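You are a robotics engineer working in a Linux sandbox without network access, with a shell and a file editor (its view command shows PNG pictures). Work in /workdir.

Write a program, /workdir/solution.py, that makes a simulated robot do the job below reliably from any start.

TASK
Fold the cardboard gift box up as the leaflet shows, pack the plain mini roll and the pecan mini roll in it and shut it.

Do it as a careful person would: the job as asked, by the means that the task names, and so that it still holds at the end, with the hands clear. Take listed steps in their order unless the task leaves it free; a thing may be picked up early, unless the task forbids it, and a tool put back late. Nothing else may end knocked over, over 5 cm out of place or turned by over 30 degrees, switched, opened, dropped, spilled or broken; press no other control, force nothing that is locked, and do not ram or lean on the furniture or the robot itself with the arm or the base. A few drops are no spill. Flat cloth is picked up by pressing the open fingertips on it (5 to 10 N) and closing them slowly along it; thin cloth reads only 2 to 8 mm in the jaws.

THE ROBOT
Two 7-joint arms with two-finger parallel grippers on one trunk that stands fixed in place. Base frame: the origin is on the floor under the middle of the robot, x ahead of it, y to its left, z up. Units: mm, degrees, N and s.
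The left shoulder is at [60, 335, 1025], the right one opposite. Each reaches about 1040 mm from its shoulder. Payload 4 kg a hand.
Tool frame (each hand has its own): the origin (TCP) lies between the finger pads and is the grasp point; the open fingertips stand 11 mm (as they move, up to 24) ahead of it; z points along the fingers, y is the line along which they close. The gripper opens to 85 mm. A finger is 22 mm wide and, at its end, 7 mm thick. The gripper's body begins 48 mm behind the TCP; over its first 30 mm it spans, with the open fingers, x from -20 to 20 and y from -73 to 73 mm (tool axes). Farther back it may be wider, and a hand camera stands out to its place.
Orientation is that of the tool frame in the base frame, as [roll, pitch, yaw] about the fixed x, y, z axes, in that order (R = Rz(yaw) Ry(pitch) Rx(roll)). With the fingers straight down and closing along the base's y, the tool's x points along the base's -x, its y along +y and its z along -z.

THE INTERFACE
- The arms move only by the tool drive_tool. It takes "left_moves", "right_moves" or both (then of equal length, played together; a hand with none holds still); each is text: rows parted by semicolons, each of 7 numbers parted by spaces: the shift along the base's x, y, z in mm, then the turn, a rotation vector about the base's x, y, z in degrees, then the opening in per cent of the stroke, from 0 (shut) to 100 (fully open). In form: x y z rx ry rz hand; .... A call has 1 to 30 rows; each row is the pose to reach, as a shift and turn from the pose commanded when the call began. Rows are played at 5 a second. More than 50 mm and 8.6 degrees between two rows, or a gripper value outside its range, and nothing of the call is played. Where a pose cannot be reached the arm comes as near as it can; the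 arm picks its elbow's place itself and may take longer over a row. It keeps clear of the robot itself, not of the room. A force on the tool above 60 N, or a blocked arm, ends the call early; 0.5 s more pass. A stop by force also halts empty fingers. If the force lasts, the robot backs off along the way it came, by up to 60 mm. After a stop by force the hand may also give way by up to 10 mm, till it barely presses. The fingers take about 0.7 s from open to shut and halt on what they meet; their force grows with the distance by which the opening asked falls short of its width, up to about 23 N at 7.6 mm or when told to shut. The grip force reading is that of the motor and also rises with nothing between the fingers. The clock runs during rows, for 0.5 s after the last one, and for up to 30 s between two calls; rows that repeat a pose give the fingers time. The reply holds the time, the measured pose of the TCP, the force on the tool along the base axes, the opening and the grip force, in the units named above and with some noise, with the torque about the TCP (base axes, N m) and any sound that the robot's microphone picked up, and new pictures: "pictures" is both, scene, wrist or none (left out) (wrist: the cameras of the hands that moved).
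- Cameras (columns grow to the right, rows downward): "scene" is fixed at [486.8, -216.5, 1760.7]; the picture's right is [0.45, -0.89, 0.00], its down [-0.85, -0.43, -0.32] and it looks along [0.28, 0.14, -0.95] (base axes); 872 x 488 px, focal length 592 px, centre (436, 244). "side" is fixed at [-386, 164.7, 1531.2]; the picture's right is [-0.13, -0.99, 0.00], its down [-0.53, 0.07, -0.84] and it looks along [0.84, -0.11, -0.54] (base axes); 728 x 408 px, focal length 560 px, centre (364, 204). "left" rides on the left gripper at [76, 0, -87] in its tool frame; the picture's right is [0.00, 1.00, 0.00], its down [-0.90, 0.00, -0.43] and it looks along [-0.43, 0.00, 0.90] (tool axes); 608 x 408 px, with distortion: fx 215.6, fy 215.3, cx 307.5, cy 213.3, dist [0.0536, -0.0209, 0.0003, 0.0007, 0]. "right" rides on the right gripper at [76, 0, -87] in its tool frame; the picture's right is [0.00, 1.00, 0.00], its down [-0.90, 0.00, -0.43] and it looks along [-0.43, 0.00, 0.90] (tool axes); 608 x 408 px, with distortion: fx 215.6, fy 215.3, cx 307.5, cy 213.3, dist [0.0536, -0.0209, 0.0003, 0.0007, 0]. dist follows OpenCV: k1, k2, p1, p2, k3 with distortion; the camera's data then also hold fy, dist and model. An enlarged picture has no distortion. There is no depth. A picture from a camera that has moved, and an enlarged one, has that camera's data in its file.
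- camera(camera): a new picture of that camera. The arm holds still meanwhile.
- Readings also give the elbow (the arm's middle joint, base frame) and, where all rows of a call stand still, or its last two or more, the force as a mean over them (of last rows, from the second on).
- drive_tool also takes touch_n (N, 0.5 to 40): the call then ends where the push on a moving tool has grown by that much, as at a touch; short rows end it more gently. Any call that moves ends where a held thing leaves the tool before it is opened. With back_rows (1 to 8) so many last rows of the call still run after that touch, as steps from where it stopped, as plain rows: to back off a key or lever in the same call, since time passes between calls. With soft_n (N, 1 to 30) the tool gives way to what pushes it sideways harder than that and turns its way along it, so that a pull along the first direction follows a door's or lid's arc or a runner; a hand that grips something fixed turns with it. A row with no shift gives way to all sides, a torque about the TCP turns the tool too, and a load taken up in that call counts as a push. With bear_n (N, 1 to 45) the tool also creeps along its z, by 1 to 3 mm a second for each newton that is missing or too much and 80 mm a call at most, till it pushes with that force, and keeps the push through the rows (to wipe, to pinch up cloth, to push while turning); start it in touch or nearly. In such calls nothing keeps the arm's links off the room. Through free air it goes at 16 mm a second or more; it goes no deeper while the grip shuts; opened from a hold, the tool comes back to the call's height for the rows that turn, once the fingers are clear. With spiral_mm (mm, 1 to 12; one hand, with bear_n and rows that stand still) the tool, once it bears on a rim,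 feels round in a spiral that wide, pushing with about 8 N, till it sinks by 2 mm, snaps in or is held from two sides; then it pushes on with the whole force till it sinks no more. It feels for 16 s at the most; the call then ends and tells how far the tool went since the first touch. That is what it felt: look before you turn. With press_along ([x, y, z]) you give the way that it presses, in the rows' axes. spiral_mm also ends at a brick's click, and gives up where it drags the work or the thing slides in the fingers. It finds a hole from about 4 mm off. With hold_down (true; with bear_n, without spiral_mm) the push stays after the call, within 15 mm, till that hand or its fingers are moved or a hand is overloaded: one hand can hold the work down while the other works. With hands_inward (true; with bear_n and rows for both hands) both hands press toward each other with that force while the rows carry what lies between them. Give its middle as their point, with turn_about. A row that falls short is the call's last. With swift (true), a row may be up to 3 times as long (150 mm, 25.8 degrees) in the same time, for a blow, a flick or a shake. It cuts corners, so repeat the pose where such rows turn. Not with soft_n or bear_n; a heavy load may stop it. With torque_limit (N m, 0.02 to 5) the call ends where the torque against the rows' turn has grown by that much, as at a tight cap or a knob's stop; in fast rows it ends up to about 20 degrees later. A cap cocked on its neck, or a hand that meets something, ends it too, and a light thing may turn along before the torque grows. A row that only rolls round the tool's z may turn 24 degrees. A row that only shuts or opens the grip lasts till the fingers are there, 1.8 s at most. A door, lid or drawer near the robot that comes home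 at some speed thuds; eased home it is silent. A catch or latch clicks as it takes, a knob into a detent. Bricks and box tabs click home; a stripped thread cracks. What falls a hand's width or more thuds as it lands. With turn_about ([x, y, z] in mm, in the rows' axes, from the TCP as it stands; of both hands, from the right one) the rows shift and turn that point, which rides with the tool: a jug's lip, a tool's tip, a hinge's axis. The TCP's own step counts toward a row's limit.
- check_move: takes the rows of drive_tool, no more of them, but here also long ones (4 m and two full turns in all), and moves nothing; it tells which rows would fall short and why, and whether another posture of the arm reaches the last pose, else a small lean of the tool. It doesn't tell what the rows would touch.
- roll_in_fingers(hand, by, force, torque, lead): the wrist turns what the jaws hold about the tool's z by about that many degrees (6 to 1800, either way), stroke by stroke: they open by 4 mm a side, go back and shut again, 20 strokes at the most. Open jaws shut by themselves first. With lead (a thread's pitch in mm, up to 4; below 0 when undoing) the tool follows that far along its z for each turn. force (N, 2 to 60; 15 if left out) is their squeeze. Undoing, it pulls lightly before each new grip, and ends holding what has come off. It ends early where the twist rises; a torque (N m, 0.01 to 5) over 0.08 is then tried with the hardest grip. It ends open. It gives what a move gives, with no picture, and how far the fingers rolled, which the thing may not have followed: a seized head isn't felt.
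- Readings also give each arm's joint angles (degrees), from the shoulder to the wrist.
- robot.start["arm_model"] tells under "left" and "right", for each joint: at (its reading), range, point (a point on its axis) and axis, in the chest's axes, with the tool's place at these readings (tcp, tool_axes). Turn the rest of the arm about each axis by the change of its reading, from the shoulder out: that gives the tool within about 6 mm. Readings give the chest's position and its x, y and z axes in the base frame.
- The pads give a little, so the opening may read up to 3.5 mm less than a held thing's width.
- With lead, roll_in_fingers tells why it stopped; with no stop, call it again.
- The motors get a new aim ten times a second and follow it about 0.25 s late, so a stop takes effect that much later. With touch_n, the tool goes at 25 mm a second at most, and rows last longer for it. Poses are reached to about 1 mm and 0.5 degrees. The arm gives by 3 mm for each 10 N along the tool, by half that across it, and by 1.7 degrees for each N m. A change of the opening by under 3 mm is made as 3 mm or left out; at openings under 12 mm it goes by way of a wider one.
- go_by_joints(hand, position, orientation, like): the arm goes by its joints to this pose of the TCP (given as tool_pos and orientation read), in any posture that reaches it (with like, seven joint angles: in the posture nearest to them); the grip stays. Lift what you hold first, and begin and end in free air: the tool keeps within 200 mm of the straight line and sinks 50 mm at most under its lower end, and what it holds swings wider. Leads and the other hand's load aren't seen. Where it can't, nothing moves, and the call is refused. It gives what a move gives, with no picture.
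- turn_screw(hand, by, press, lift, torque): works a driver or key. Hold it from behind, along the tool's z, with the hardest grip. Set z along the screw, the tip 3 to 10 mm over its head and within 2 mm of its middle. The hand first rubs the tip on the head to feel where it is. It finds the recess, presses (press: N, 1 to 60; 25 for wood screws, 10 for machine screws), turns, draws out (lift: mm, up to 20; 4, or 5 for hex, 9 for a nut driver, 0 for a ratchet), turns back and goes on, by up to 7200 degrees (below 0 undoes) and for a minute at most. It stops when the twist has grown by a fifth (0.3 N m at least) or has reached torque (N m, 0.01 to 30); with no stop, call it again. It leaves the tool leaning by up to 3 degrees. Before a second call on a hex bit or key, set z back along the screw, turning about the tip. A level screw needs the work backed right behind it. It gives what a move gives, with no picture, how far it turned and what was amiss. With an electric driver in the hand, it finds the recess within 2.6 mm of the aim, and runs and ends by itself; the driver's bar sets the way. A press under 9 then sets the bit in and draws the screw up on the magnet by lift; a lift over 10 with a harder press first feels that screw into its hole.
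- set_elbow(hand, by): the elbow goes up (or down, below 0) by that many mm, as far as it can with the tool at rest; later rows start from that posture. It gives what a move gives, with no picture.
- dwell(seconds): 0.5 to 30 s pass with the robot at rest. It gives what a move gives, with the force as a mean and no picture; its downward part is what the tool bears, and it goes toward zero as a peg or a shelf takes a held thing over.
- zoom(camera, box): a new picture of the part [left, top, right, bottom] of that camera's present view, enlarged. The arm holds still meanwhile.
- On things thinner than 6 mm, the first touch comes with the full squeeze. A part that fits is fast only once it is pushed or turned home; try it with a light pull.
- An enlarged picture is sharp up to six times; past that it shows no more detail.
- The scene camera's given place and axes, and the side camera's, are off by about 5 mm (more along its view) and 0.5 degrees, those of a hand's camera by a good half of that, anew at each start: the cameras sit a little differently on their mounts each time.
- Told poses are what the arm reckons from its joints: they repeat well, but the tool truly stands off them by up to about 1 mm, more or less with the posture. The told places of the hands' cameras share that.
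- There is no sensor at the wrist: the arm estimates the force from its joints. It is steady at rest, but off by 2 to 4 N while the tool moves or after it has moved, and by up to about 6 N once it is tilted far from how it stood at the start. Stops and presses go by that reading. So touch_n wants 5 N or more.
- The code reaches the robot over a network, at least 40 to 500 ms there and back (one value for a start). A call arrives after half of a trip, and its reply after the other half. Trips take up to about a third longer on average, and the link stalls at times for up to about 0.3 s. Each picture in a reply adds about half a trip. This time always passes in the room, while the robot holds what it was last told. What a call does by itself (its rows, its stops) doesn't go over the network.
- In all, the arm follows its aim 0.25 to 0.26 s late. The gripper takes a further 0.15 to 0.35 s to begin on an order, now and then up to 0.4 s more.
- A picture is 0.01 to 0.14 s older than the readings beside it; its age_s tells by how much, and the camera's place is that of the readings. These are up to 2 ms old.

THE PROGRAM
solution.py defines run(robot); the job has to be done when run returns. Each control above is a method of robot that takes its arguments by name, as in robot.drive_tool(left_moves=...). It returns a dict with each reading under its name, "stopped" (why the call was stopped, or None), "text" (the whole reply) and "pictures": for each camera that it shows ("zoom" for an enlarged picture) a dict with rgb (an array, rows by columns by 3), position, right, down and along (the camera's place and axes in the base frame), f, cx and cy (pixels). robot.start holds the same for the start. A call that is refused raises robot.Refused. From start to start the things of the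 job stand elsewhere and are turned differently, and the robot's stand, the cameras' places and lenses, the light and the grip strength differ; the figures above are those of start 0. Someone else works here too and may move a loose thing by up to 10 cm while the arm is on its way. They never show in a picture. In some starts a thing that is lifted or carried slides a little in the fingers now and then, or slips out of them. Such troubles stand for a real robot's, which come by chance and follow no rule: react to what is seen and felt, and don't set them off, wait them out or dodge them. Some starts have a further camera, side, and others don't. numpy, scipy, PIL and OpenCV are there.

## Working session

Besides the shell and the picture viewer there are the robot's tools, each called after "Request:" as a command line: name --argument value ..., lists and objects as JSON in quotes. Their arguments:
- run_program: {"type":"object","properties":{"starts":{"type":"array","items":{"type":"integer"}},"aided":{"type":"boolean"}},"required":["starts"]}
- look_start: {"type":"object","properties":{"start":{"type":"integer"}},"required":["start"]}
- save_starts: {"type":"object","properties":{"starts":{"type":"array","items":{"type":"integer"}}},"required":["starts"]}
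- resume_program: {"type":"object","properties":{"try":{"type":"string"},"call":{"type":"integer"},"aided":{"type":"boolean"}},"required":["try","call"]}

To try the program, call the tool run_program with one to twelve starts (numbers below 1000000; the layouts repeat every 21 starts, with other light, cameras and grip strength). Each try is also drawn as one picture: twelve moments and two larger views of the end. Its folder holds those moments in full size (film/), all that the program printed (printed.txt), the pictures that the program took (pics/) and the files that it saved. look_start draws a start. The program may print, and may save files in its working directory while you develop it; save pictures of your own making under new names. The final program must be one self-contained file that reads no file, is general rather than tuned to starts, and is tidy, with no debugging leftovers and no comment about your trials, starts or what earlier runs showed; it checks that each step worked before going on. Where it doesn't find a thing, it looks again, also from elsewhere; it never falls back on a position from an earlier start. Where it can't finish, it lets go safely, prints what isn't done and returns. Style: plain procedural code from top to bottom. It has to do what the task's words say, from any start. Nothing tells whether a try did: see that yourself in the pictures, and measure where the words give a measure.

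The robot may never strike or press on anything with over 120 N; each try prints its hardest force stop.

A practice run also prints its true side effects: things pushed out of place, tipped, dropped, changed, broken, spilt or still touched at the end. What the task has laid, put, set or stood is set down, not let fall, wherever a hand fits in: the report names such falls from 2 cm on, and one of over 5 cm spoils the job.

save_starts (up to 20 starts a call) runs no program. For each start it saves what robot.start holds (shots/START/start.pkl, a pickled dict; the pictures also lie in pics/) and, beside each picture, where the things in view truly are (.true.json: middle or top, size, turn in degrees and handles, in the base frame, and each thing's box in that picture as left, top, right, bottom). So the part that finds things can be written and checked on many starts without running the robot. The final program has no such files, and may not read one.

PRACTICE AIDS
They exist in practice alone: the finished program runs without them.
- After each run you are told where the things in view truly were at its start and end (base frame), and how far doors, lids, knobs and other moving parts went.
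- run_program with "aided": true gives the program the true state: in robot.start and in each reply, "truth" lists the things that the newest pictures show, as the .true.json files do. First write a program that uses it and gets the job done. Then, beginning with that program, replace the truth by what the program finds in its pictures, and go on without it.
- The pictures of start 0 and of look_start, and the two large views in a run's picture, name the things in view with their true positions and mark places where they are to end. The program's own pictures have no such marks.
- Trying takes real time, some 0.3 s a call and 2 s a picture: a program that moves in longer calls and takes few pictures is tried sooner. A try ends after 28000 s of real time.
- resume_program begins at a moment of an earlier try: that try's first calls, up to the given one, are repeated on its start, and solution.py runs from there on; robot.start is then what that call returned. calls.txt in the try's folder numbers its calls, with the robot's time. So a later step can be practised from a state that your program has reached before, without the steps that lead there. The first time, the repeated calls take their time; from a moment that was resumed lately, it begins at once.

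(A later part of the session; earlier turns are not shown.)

View /workdir/my/v1.png

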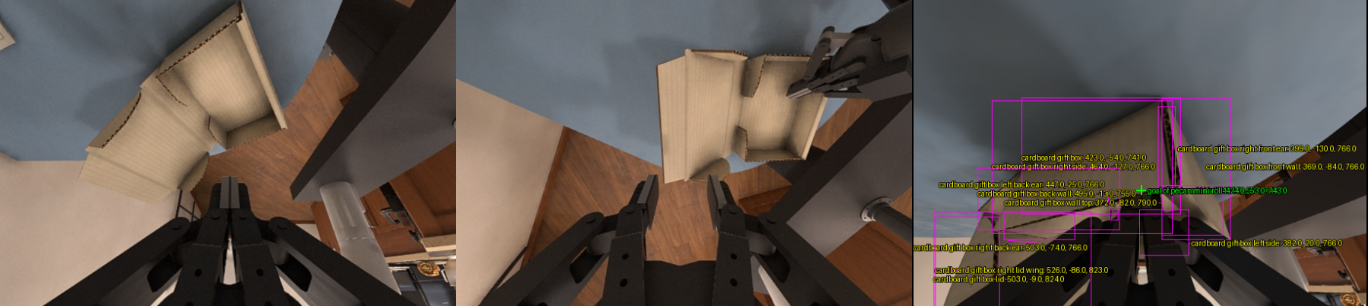

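```bash
cd /workdir; ls; ls lib src | head -80; wc -l lib/*.py; cat mk.sh last.sh all.sh
```

```text
all.sh
fake.py
last.sh
lib
log.txt
mk.sh
my
old
pics
runs
shots
solution.py
src
start0
t_room.py
lib:
a_base.py
b_box.py
c_room.py
e_plan.py
f_ops.py
x_dev.py
y_cheat.py

src:
e1.py
e10.py
e11.py
e12.py
e13.py
e14.py
e15.py
e16.py
e17.py
e18.py
e19.py
e2.py
e20.py
e21.py
e22.py
e23.py
e24.py
e25.py
e26.py
e27.py
e28.py
e3.py
e4.py
e5.py
e6.py
e7.py
e8.py
e9.py
xfold.py
xkin.py
xlib.py
  330 lib/a_base.py
   50 lib/b_box.py
  164 lib/c_room.py
  252 lib/e_plan.py
  241 lib/f_ops.py
   48 lib/x_dev.py
   16 lib/y_cheat.py
 1101 total
#!/bin/bash
# usage: mk.sh main.py [start for the dry run]
cd /workdir; cat lib/[a-w]_*.py lib/x_dev.py lib/y_cheat.py $1 > solution.py
if [ -n "$2" ]; then python fake.py $2 > /tmp/fake.txt 2>&1; if grep -qE 'Traceback|TROUBLE' /tmp/fake.txt; then tail -12 /tmp/fake.txt | cut -c1-220; mv solution.py /tmp/bad.py; else tail -1 /tmp/fake.txt; fi; fi
#!/bin/bash
cd /workdir; d=$(ls -dt runs/* | head -1); echo $d $(tail -1 $d/calls.txt); cat $d/log.txt | grep -Ev "${1:-^XX}"; tail -2 $d/printed.txt
#!/bin/bash
# dry run of solution.py on layouts; compact summary
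cd /workdir; L=${@:-$(seq 0 20)}
echo $L | tr ' ' '\n' | OMP_NUM_THREADS=1 OPENBLAS_NUM_THREADS=1 xargs -P2 -I{} sh -c 'python fake.py {} > /tmp/f{}.txt 2>&1'
python - $L <<'PY'
import sys,re
for n in sys.argv[1:]:
    out=[];T=open(f'/tmp/f{n}.txt').read()
    for b in T.split('== ')[1:]:
        P=[l for l in b.split('\n') if l.startswith('PLAN')]
        out.append('%s%s%s'%('*'*(len(P)-1),P[-1].split()[1].split('.')[0],re.search('left|right',P[-1])[0][0]) if P else '--')
    print(n,' '.join(out),'|',' '.join(l[:90] for l in T.split('\n') if re.match('TROUBLE|.*Error',l)),T.strip().split('\n')[-1].split('calls')[-1])
PY
```

```bash
cd /workdir; cat lib/a_base.py lib/b_box.py
```

```text
import itertools
import re

import cv2
import numpy as np
from scipy.optimize import least_squares
from scipy.spatial import cKDTree
from scipy.spatial.transform import Rotation

HANDS = ("left", "right")
OTHER = {"left": "right", "right": "left"}
X, Y, Z = np.eye(3)
TABLE = 740.0

# What is known of the robot and the room while the job runs.
state = {}


class Trouble(Exception):
    """A step cannot be carried out."""


# ---------------------------------------------------------------- poses (4 x 4 matrices)

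def unit(vector):
    vector = np.asarray(vector, float)
    return vector / np.linalg.norm(vector)


def shift(x=0.0, y=0.0, z=0.0):
    pose = np.eye(4)
    pose[:3, 3] = x, y, z
    return pose


def turn(axis, degrees, about=(0, 0, 0)):
    pose = np.eye(4)
    pose[:3, :3] = cv2.Rodrigues(unit(axis) * np.radians(degrees))[0]
    pose[:3, 3] = about - pose[:3, :3] @ about
    return pose


def aim(point, along, across):
    """The pose at a point whose z runs along one direction and whose y runs across."""
    along = unit(along)
    across = unit(across - along * np.dot(across, along))
    pose = shift(*point)
    pose[:3, :3] = np.column_stack([np.cross(across, along), across, along])
    return pose


def carry(pose, points):
    """Points taken along by a pose, or by each of several."""
    origin = pose[..., :3, 3] if pose.ndim == 2 else pose[..., None, :3, 3]
    return np.asarray(points, float) @ np.swapaxes(pose[..., :3, :3], -1, -2) + origin


def flat_pose(x, y, yaw):
    """The pose, or poses, of something that lies on the table."""
    x, y, yaw = np.broadcast_arrays(x, y, np.radians(yaw))
    pose = np.tile(shift(z=TABLE), (*x.shape, 1, 1))
    pose[..., 0, 0], pose[..., 0, 1], pose[..., 0, 3] = np.cos(yaw), -np.sin(yaw), x
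    pose[..., 1, 0], pose[..., 1, 1], pose[..., 1, 3] = np.sin(yaw), np.cos(yaw), y
    return pose


def yaw_of(pose):
    return np.degrees(np.arctan2(pose[..., 1, 0], pose[..., 0, 0]))


def wrapped(degrees):
    return (degrees + 180) % 360 - 180


def turn_between(first, second):
    """The rotation vector, in degrees, that takes one pose to another."""
    return np.degrees(Rotation.from_matrix(second[:3, :3] @ first[:3, :3].T).as_rotvec())


def between(first, second, step=45.0, swing=8.0):
    """Poses on the straight way from one pose to another, without the first."""
    way, spin = second[:3, 3] - first[:3, 3], turn_between(first, second)
    count = int(max(1, np.ceil(np.linalg.norm(way) / step), np.ceil(np.linalg.norm(spin) / swing)))
    parts = np.arange(1, count + 1)[:, None] / count
    poses = np.tile(first, (count, 1, 1))
    poses[:, :3, 3] += parts * way
    poses[:, :3, :3] = Rotation.from_rotvec(parts * np.radians(spin)).as_matrix() @ first[:3, :3]
    return list(poses)


# ---------------------------------------------------------------- the arms

UPPER_ARM, FOREARM, WRIST_TO_TCP = 420.8, 314.4, 309.5
SHOULDER = {"left": np.array([60.0, 335, 1025]), "right": np.array([60.0, -335, 1025])}
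REACH = 724.0
STROKE = 85.0
PAD = 22.0
HALF_TURN = turn(Z, 180)
IMPOSSIBLE = 10.0

# Balls (x, y, z, radius in the tool frame) that cover a hand; the first six ride with the fingers.
HAND_BALLS = np.array([
    [0, 4, 8, 13], [0, -4, 8, 13], [0, 9, -20, 17], [0, -9, -20, 17], [0, 40, -56, 24], [0, -40, -56, 24],
    [0, 0, -62, 28], [0, 0, -98, 44], [0, 0, -138, 46], [0, 0, -180, 48], [0, 0, -225, 48],
    [0, 0, -270, 50], [0, 0, -310, 56], [79, 0, -97, 30], [45, 0, -118, 24], [63, 24, -152, 38],
    [63, -24, -152, 38], [-50, 0, -102, 24]], float)
BALL_TRAVEL = np.array([.5, -.5, .5, -.5, .17, -.17] + [0] * 12)
RADII = np.concatenate([HAND_BALLS[:, 3], [70] * 4, [85], [75] * 5])


def tip(opening):
    """How far the fingertips stand ahead of the TCP."""
    return float(np.interp(opening, [0, 20, 40, 60, 70, 85], [24.3, 23.9, 22.0, 18.3, 15.8, 11.0]))


def posture(hand, poses):
    """With the elbow up: wrist, elbow, the wrist's distance, and the elbow's and wrist's angles."""
    wrist = poses[..., :3, 3] - WRIST_TO_TCP * poses[..., :3, 2]
    way = wrist - SHOULDER[hand]
    distance = np.linalg.norm(way, axis=-1, keepdims=True)
    way = way / distance
    span = np.clip(distance, 150, UPPER_ARM + FOREARM - 1)
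    ahead = (UPPER_ARM ** 2 - FOREARM ** 2 + span ** 2) / (2 * span)
    side = np.cross(Z, way)
    side /= np.linalg.norm(side, axis=-1, keepdims=True)
    upper = ahead * way + np.sqrt(UPPER_ARM ** 2 - ahead ** 2) * np.cross(way, side)
    lower = (span * way - upper) / FOREARM
    local = np.stack([np.cross(side, lower), side, lower], -2) @ poses[..., :3, :3]
    angles = np.degrees([np.arccos(np.clip((upper * lower).sum(-1) / UPPER_ARM, -1, 1)),
                         np.arctan2(local[..., 1, 2], local[..., 0, 2]),
                         np.arccos(np.clip(local[..., 2, 2], -1, 1)),
                         np.arctan2(-local[..., 2, 1], local[..., 2, 0])])
    return wrist, SHOULDER[hand] + upper, distance[..., 0], angles


def balls(hand, poses, opening=0.0, elbow=None):
    """For each pose, the centres of the balls that cover the whole arm."""
    wrist, raised = posture(hand, poses)[:2]
    wrist, elbow = wrist[..., None, :], (raised if elbow is None else elbow)[..., None, :]
    parts = np.arange(1, 6)[:, None] / 5
    return np.concatenate([carry(poses, HAND_BALLS[:, :3] + np.multiply.outer(opening, np.outer(BALL_TRAVEL, Y))),
                           wrist + parts * (elbow - wrist), elbow + parts * (SHOULDER[hand] - elbow)], -2)


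def arm_gap(first, second):
    """The least room between each of the first balls' runs (last axes: pose, ball) and all the second."""
    radii = np.resize(RADII[:second.shape[-2]], second.size // 3)
    second = second.reshape(-1, 3)
    squares = (first ** 2).sum(-1)[..., None] + (second ** 2).sum(1) - 2 * first @ second.T
    return ((np.sqrt(np.maximum(squares, 0)) - radii).min(-1) - RADII[:first.shape[-2]]).min((-1, -2))


def block_gap(centres, block):
    """The least room between each run of balls and a block, given as its pose and its two corners."""
    pose, low, high = block
    local = (centres - pose[:3, 3]) @ pose[:3, :3]
    outside = np.maximum(np.maximum(low - local, local - high), 0)
    return (np.linalg.norm(outside, axis=-1) - RADII).min((-1, -2))


def shortfall(spare):
    """The cost of a margin: nothing from 1 up, 10 and more once it is used up."""
    return np.where(spare >= 0, 3 * np.maximum(1 - spare, 0) ** 2, IMPOSSIBLE - spare)


def joint_strain(hand, runs):
    """How near to its limits an arm comes in each run of poses."""
    distance, (elbow, twist, bend, roll) = posture(hand, runs)[2:]
    twist, roll = (abs(np.unwrap(angle, period=360)).max(-1) for angle in (twist, roll))
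    return sum(map(shortfall, [(REACH - distance.max(-1)) / 25, (140 - elbow.max(-1)) / 15, (150 - twist) / 30,
                               (116 - bend.max(-1)) / 12, (bend.min(-1) - 12) / 15, (174 - roll) / 20]))


def strain(hand, runs, opening=0.0, blocks=None):
    """How badly an arm manages each run of poses in the room: below 1 with ease, from 10 on not at all."""
    runs = np.asarray(runs)
    centres = balls(hand, runs, opening)
    gap = np.min([block_gap(centres, block) for block in blocks or state["blocks"].values()], 0)
    height = (centres[..., 4:, 2] - RADII[4:]).min((-1, -2)) - TABLE
    return joint_strain(hand, runs) + shortfall((gap - 10) / 30) + shortfall(height / 8)


# ---------------------------------------------------------------- driving

def call(control, **arguments):
    reply = getattr(state["robot"], control)(**arguments)
    state["reply"].update(reply)
    state["clicks"] += sum(line.count("click") for line in reply["text"].splitlines() if line.startswith("heard"))
    return reply


def measured(hand):
    pose = shift(*state["reply"][hand + "_tool_pos"])
    pose[:3, :3] = Rotation.from_euler("xyz", state["reply"][hand + "_orientation"], degrees=True).as_matrix()
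    return pose


def force(hand):
    return np.array(state["reply"][hand + "_contact_force"])


def width(hand):
    return state["reply"][hand + "_grip_width"]


def drive(paths, openings=None, step=45.0, swing=8.0, may_stop=False, **options):
    """Take one hand or both through poses, with one opening (mm) a hand or one for each pose."""
    rows = {}
    for hand, poses in paths.items():
        wanted = np.broadcast_to((openings or {}).get(hand, state["opening"][hand]), len(poses))
        last, rows[hand] = state["aim"][hand], []
        for pose, opening in zip(poses, wanted):
            rows[hand] += [(part, opening) for part in between(last, pose, step, swing)]
            last = pose
    count, first = max(map(len, rows.values())), 0
    while first < count:
        moves = {}
        for hand in rows:
            start = state["aim"][hand]
            part = [rows[hand][min(i, len(rows[hand]) - 1)] for i in range(first, min(count, first + 30))]
            moves[hand + "_moves"] = ";".join(
                " ".join("%.2f" % n for n in (*(pose - start)[:3, 3], *turn_between(start, pose), opening / STROKE * 100))
                for pose, opening in part)
            state["aim"][hand], state["opening"][hand] = part[-1]
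        reply = call("drive_tool", pictures="none", **moves, **options)
        short = "out of reach" in reply["text"]
        if reply["stopped"] or short or "bear_n" in options:
            for hand in rows:
                state["aim"][hand] = measured(hand)
        brushed = re.match(r"stopped in row (\d+).*left the tool", reply["stopped"] or "")
        first += int(brushed[1]) if brushed else 30
        if brushed and not may_stop:
            continue
        if short or reply["stopped"] and not may_stop:
            raise Trouble("a move ended early: %s" % (reply["stopped"] or "out of reach"))
        if reply["stopped"]:
            break
    return reply


def move(hand, *poses, opening=None, **options):
    return drive({hand: poses}, None if opening is None else {hand: opening}, **options)


def grip(hand, opening):
    """Open or shut the fingers where the hand stands."""
    return move(hand, *[state["aim"][hand]] * 3, opening=opening)


def nudge(hand, way, **options):
    return move(hand, shift(*way) @ state["aim"][hand], **options)


def swing_over(hand, first, second):
    """Poses from one to another, rolled the way round that the wrist allows."""
    axis = np.cross(first[:3, 2], second[:3, 2]) + 1e-9 * X
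    tilt = np.degrees(np.arccos(np.clip(first[:3, 2] @ second[:3, 2], -1, 1)))
    roll = yaw_of(np.linalg.inv(turn(axis, tilt) @ first) @ second)
    _, twist, bend, spin = posture(hand, np.array([first, second]))[3]
    change = spin[1] - spin[0] + (twist[1] - twist[0]) * np.cos(np.radians(bend.mean()))
    roll += 360 * np.round((change - roll) / 360)
    way = second[:3, 3] - first[:3, 3]
    count = int(max(1, np.ceil(np.linalg.norm(way) / 42), np.ceil(np.hypot(tilt, roll) / 7.8)))
    poses = [turn(axis, tilt * k / count) @ first @ turn(Z, roll * k / count) for k in range(1, count + 1)]
    for k, pose in enumerate(poses, 1):
        pose[:3, 3] = first[:3, 3] + way * k / count
    return poses


def route(hand, goal, opening):
    """The best way through free air to a pose, and its cost."""
    start = state["aim"][hand]
    other = balls(OTHER[hand], state["aim"][OTHER[hand]], state["opening"][OTHER[hand]])
    blocks = [*state["blocks"].values(), carton_block()]
    ends = balls(hand, np.array([start, goal]), opening)
    room = min(40.0, arm_gap(ends, other) - 5)
    floor = strain(hand, [[start], [goal]], opening, blocks).max()
    toward_shoulder = unit((SHOULDER[hand] - (start + goal)[:3, 3] / 2) * [1, 1, 0])
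    sideways = np.cross(Z, toward_shoulder)
    best = (np.inf, None)
    for rise, back, aside in itertools.product((0, 70, 160, 260), (0, 100, 200), (0, 120, -120)):
        detour = rise * Z + back * toward_shoulder + aside * sideways
        if np.linalg.norm(detour) / 200 > best[0]:
            continue
        stops = [start, shift(*detour) @ start, shift(*detour) @ goal, goal] if detour.any() else [start, goal]
        poses = [pose for leg in zip(stops, stops[1:]) for pose in swing_over(hand, *leg)]
        cost = np.linalg.norm(detour) / 200 + max(0, strain(hand, poses, opening, blocks) - floor)
        cost += shortfall((arm_gap(balls(hand, np.array(poses), opening), other) - room) / 40)
        best = min(best, (cost, poses), key=lambda entry: entry[0])
    return best


def travel(hand, goal, opening=None):
    """Go through free air to a pose, and keep the elbow up."""
    opening = state["opening"][hand] if opening is None else opening
    for _ in range(3):
        raise_elbow(hand)
        state["aim"][hand] = measured(hand)
        if abs(state["aim"][hand] - goal).max() < 1 and np.linalg.norm(turn_between(state["aim"][hand], goal)) < 1:
            return grip(hand, opening)
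        cost, poses = route(hand, goal, max(opening, state["opening"][hand]))
        if cost >= 3 and OTHER[hand] not in state["busy"]:
            state["busy"].add(hand)
            park(OTHER[hand])
            state["busy"].discard(hand)
            cost, poses = route(hand, goal, max(opening, state["opening"][hand]))
        if cost >= IMPOSSIBLE:
            break
        try:
            for first in range(0, len(poses), 10):
                move(hand, *poses[first:first + 10], opening=opening)
                raise_elbow(hand)
        except Trouble:
            continue
        state["aim"][hand] = measured(hand)
        return
    raise Trouble("no free way for the %s hand" % hand)


def raise_elbow(hand):
    lack = posture(hand, measured(hand))[1][2] - state["reply"][hand + "_elbow"][2]
    if lack > 8:
        call("set_elbow", hand=hand, by=float(lack))


def park(hand):
    """Take a hand out of the way, in front of its shoulder."""
    rest = aim(SHOULDER[hand] * [1, 1.17, 1] + (270, 0, 35), -Z, -Y)
    if np.linalg.norm((state["aim"][hand] - rest)[:3, 3]) > 5:
        travel(hand, rest)


# ---------------------------------------------------------------- the carton
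# The box frame lies on the table under the middle of the base: x runs along the back wall, y towards the lid.

CARD = 3.0


def mirrored(half):
    return half + [(-x, y) for x, y in reversed(half)]


# Each panel: the panel it hangs on, a point of its crease, the way it extends, and its outline in the flat blank.
PANELS = {
    "base": (None, None, None, mirrored([(84, -61.6), (84, 61.7)])),
    "front wall": ("base", (0, -61.6), -Y, mirrored([(85.5, -61.6), (85.5, -110.6)])),
    "wall top": ("front wall", (0, -110.6), -Y, mirrored([(82, -110.6), (82, -117.2)])),
    "inner wall": ("wall top", (0, -117.2), -Y, mirrored([(82, -117.2), (78.5, -163.5)])),
    "back wall": ("base", (0, 61.7), Y, mirrored([(84.5, 61.7), (84.5, 110.6)])),
    "lid": ("back wall", (0, 110.6), Y, mirrored([(80, 110.6), (80, 223.8)])),
    "flap": ("lid", (0, 223.8), Y, mirrored([(75, 223.8), (63.5, 266)])),
}
SIDES = {"left": -1, "right": 1}
for _name, _s in SIDES.items():
    PANELS[_name + " side"] = ("base", (84 * _s, 0), X * _s, [
        (x * _s, y) for x, y in [(84, -58.2), (133.3, -58.2), (133.3, 58.2), (84, 58.2)]])
    PANELS[_name + " front ear"] = (_name + " side", (109 * _s, -58.2), -Y, [
        (x * _s, y) for x, y in [(87, -58.2), (87, -117.3), (121, -117.3), (131.5, -97), (131.5, -58.2)]])
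    PANELS[_name + " back ear"] = (_name + " side", (109 * _s, 58.2), Y, [
        (x * _s, y) for x, y in [(87, 58.2), (87, 116), (121, 116), (131.5, 96), (131.5, 58.2)]])
    PANELS[_name + " wing"] = ("lid", (79.5 * _s, 170), X * _s, [
        (x * _s, y) for x, y in [(80, 119), (87, 120), (95, 126), (103, 137), (112, 150), (120.5, 163),
                                 (120.5, 202.5), (80, 218.5)]])


def panel_pose(name, folds):
    """What takes a panel's points from the flat blank to their place in the box frame."""
    parent, crease, way, _ = PANELS[name]
    if parent is None:
        return np.eye(4)
    return panel_pose(parent, folds) @ turn(np.cross(way, Z), folds.get(name, 0), np.array([*crease, CARD / 2]))


def outline(name, folds, height=CARD / 2):
    return carry(panel_pose(name, folds), [(x, y, height) for x, y in PANELS[name][3]])


def carton_block():
    corners = np.concatenate([outline(name, state["folds"]) for name in PANELS])
    return state["box"], corners.min(0) - [0, 0, 50], corners.max(0)
```

```bash
cd /workdir; cat lib/e_plan.py
```

```text
# ---------------------------------------------------------------- who does what, and where
# A stroke is a list of (pose in the box frame, opening); a way of doing a step is a list of strokes.

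def rim_points(folds, spacing):
    """Points along the edges of all the panels."""
    points = []
    for name in PANELS:
        corners = outline(name, folds)
        points += [np.linspace(a, b, 1 + int(np.linalg.norm(b - a) / spacing), endpoint=False)
                   for a, b in zip(corners, np.roll(corners, 1, 0))]
    return np.concatenate(points)


def above(pose, height):
    """The same pose with its fingertips at least at a height over the table."""
    return shift(z=max(0, height - carry(pose, (0, 0, tip(0)))[2])) @ pose


def hover(pose):
    return above(pose, carton_block()[2][2] + 35)


def holds(points, folds=None, leans=(30, 45)):
    """Poses (box frame) in which a shut fingertip presses on one of the points and clears the card."""
    card = cKDTree(rim_points({**state["folds"], **(folds or {})}, 6))
    found = []
    for point, azimuth, lean, roll in itertools.product(points, range(0, 360, 30), leans, (0, 180)):
        pose = (shift(*point) @ turn(Z, azimuth) @ turn(Y, lean) @ aim((-PAD / 2, 0, tip(0)), -Z, Y)
                @ turn(Z, roll))
        if (card.query(carry(pose, HAND_BALLS[2:, :3]))[0] - HAND_BALLS[2:, 3]).min() > 2:
            found.append([pose])
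    return found


def both_rolls(ways):
    """Each way as it is, and with the hand rolled half round."""
    return [[[(pose @ roll, opening) for pose, opening in stroke] for stroke in way]
            for way in ways for roll in (np.eye(4), HALF_TURN)]


def sketch(way):
    """A few poses, with their openings, that stand for a whole way."""
    steps = [(hover(way[0][0][0]), way[0][0][1])]
    for stroke in way:
        steps += [stroke[k] for k in np.unique(np.linspace(0, len(stroke) - 1, 2 + len(stroke) // 6).astype(int))]
    return [np.array(part) for part in zip(*steps)]


def footing(boxes, ground, folds):
    """What it costs for the carton to stand at each pose: off other things, with the ground points on the table."""
    free = look_up("free", carry(boxes, rim_points(folds, 30))).min(-1)
    inside = look_up("inside", carry(boxes, [(x, y, 0) for x, y in ground + PANELS["base"][3]])).min(-1)
    return shortfall((free - 2) / 25) + shortfall((inside + 5) / 20)


def placings():
    """The carton's pose and others that it could be given, with a first guess of what getting there costs."""
    (x, y), yaw = state["box"][:2, 3], yaw_of(state["box"])
    if handles():
        grid = np.mgrid[250:875:25, -550:575:25, 0:360:15]
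    else:
        grid = np.mgrid[x - 210:x + 211:15, y - 210:y + 211:15, yaw:yaw + 0.5]
    places = np.vstack([(x, y, yaw), grid.reshape(3, -1).T])
    costs = (2 if handles() else 4) + np.hypot(places[:, 0] - x, places[:, 1] - y) / 300 + abs(wrapped(places[:, 2] - yaw)) / 150
    costs[0] = 0
    return flat_pose(*places.T), costs


def crowding(hand, runs, poses, openings, count=None):
    """What it costs for the other arm to be at each of its runs of poses while a hand is at its own."""
    gaps = arm_gap(balls(OTHER[hand], runs)[..., :count, :], balls(hand, poses, openings)[..., :count, :])
    return shortfall((gaps - 8) / 50)


def best_help(hand, box, runs, beside, first):
    """The cost and the run of poses with which the other hand best helps a hand that is at some poses."""
    costs = strain(OTHER[hand], box @ runs)
    good = costs < IMPOSSIBLE
    if good.any():
        costs[good] += crowding(hand, box @ runs[good, first:], box @ beside[0], beside[1])
    return costs.min(), runs[costs.argmin(), 1:]


def choose(ways, presses, then, ground):
    """The cheapest plan: where the carton stands and how it gets there, who works, which way, and who helps how."""
    boxes, costs = placings()
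    costs += footing(boxes, ground, state["folds"])
    boxes, costs = boxes[costs < IMPOSSIBLE], costs[costs < IMPOSSIBLE]
    sketches, helps, options = [sketch(way) for way in ways], [[] for _ in ways], []
    for k, way in enumerate(ways):
        floor = 0
        for runs, beside, first in [(presses, sketches[k], 1)] * bool(presses) + [
                (runs, way[stroke][-1], 0) for runs, stroke in then]:
            runs = np.array([[hover(run[0]), *run] for run in runs])
            tight = crowding("left", runs[:, first:], *beside, len(HAND_BALLS))
            helps[k].append((runs[tight < IMPOSSIBLE], beside, first))
            floor += tight.min()
        for hand in HANDS:
            bounds = costs + floor + joint_strain(hand, boxes[:, None] @ sketches[k][0])
            options += [(bounds[n], n, hand, k) for n in np.flatnonzero(bounds < IMPOSSIBLE)]
    best, slides = {"cost": IMPOSSIBLE + 4}, {}
    for bound, n, hand, k in sorted(options)[:8000]:
        if bound >= best["cost"] - 0.5:
            break
        parts, chosen = [costs[n], strain(hand, boxes[n] @ sketches[k][0], sketches[k][1])], []
        for task in helps[k]:
            if max(parts) < IMPOSSIBLE and sum(parts) < best["cost"]:
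                cost, run = best_help(hand, boxes[n], *task)
                parts.append(cost)
                chosen.append(run)
        if max(parts) < IMPOSSIBLE and sum(parts) < best["cost"]:
            if n not in slides:
                slides[n] = (0, None) if np.allclose(boxes[n], state["box"]) else best_slide(boxes[n])
            if slides[n][0] < IMPOSSIBLE and sum(parts) + slides[n][0] < best["cost"]:
                best = {"cost": sum(parts) + slides[n][0], "slide": slides[n][1], "hand": hand, "way": ways[k],
                        "runs": chosen, "box": boxes[n], "parts": parts}
    if "hand" not in best:
        raise Trouble("there is no place where the hands can do this")
    return best


# ---------------------------------------------------------------- moving the carton

def pinch_at(point, across):
    """Fingers down, with their tips at a point and closing along a direction."""
    return aim(point, -Z, across) @ shift(z=-tip(0))


def handles():
    """Poses (box frame) in which a hand can hold a side wall."""
    return [turn(X, lean, np.array([0, 0, 26.0])) @ pinch_at((84 * s, 0, 26), X) @ turn(Z, roll)
            for side, s in SIDES.items() if state["folds"].get(side + " side", 0) > 75
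            for lean in (0, 25, -25) for roll in (0, 180)]


def best_slide(goal):
    """The cost and the (hand, grasp, poses of the carton) of the best way to slide the carton to a pose."""
    start = np.array([*state["box"][:2, 3], yaw_of(state["box"])])
    spin = wrapped(yaw_of(goal) - start[2])
    grasps = np.array(handles() or [turn(Z, roll) @ aim((0, 20, CARD + tip(STROKE)), -Z, Y) for roll in range(0, 360, 60)])
    rim = rim_points(state["folds"], 20)
    least = min(10, look_up("free", carry(state["box"], rim)).min() - 1)
    spots = sorted(start[:2] + np.mgrid[-240:241:60, -240:241:60].reshape(2, -1).T,
                   key=lambda spot: np.linalg.norm(spot - start[:2]) + np.linalg.norm(spot - goal[:2, 3]))
    best = (IMPOSSIBLE, None)
    for spot, angle in itertools.product([None, *spots], (spin, spin - 360 * np.sign(spin))):
        end = np.array([*goal[:2, 3], start[2] + angle])
        stops = [start, end] if spot is None else [start, np.r_[spot, start[2]], np.r_[spot, end[2]], end]
        places = np.concatenate([np.linspace(a, b, 2 + int(np.linalg.norm((b - a) / (25, 25, 6))))[1:]
                                 for a, b in zip(stops, stops[1:])])
        boxes = flat_pose(*np.vstack([start, places]).T)
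        cost = len(places) / 100
        if cost > best[0] - 0.5 or look_up("inside", carry(boxes, [(0, 30, 0)])).min() < 25 \
                or look_up("free", carry(boxes, rim)).min() < least:
            continue
        for hand in HANDS:
            costs = cost + strain(hand, boxes[np.linspace(0, len(places), 8).astype(int)] @ grasps[:, None], 30)
            if costs.min() < best[0]:
                best = (costs.min(), (hand, grasps[costs.argmin()], boxes))
    return best


def slide(hand, grasp, boxes):
    """Slide the carton over the table, by a wall or, while it has none, under two fingertips."""
    walled = bool(handles())
    park(OTHER[hand])
    arrive(hand, grasp, 40 if walled else STROKE)
    work(hand, shift(z=6) @ grasp, grasp)
    if walled:
        pinch(hand, "the wall")
    move(hand, *boxes @ shift(z=1.5 if walled else -5) @ grasp, step=30 if walled else 12)
    state["box"] = boxes[-1]
    if walled:
        work(hand, grasp)
        grip(hand, 36)
    let_go()
    inspect()


# ---------------------------------------------------------------- working on the carton

def work(hand, *poses, **options):
    """Move a hand through poses given in the box frame."""
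    return move(hand, *[state["box"] @ pose for pose in poses], **options)


def play(hand, *strokes):
    for stroke in strokes:
        work(hand, *[pose for pose, _ in stroke], opening=[opening for _, opening in stroke])
        say('stroke', hand)


def pinch(hand, what):
    """Shut the fingers, and make sure that there is card between them."""
    grip(hand, 0)
    if width(hand) < 1.2:
        raise Trouble("the fingers missed " + what)


def arrive(hand, pose, opening):
    """Bring a hand over a pose in the box frame, and look again at where the carton is."""
    travel(hand, state["box"] @ hover(pose), opening)
    state["busy"].add(hand)
    if not glance(hand):
        raise Trouble("the carton is not where it was")
    work(hand, hover(pose))


def press_on(hand, pose, newtons):
    """Hold the carton down with a fingertip."""
    arrive(hand, pose, 0)
    work(hand, shift(z=6) @ pose)
    work(hand, shift(z=-newtons / 2) @ pose, step=5)
    state["holder"] = hand


def prepare(ways, presses=(), newtons=0, ground=(), then=()):
    """Plan a step, put the carton where it can be done, set the holding hand down and bring the working one up.

    Each of then is a choice of runs for the other hand, and the stroke after which it makes one of them.
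    """
    for _ in range(5):
        plan = choose(both_rolls(ways), presses, then, list(ground))
        print('PLAN %.1f' % plan['cost'], np.array(plan['parts']), plan['hand'], plan['box'][:2, 3].round(), round(float(yaw_of(plan['box']))), 'slide' * (plan['slide'] is not None), *[r[0][:3, 2:].T.round(1).tolist() for r in plan['runs']])
        if plan["slide"] is None:
            break
        slide(*plan["slide"])
    else:
        raise Trouble("the carton does not go where it is needed")
    hand, way = plan["hand"], plan["way"]
    park(hand if presses else OTHER[hand])
    if presses:
        press_on(OTHER[hand], plan["runs"][0][0], newtons)
    arrive(hand, *way[0][0])
    return hand, way, *plan["runs"][1:]


def withdraw(hand):
    """Raise a hand until its fingertips are over the carton's top, and park it."""
    lack = TABLE + carton_block()[2][2] + 25 - carry(state["aim"][hand], (0, 0, tip(0)))[2]
    if lack > 0 and hand in state["busy"]:
        nudge(hand, lack * Z)
    state["busy"].discard(hand)
    park(hand)


def let_go():
    """Take both hands off the carton, the holding one last."""
    for hand in sorted(HANDS, key=lambda hand: (hand not in state["busy"], hand == state.get("holder"))):
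        withdraw(hand)
```

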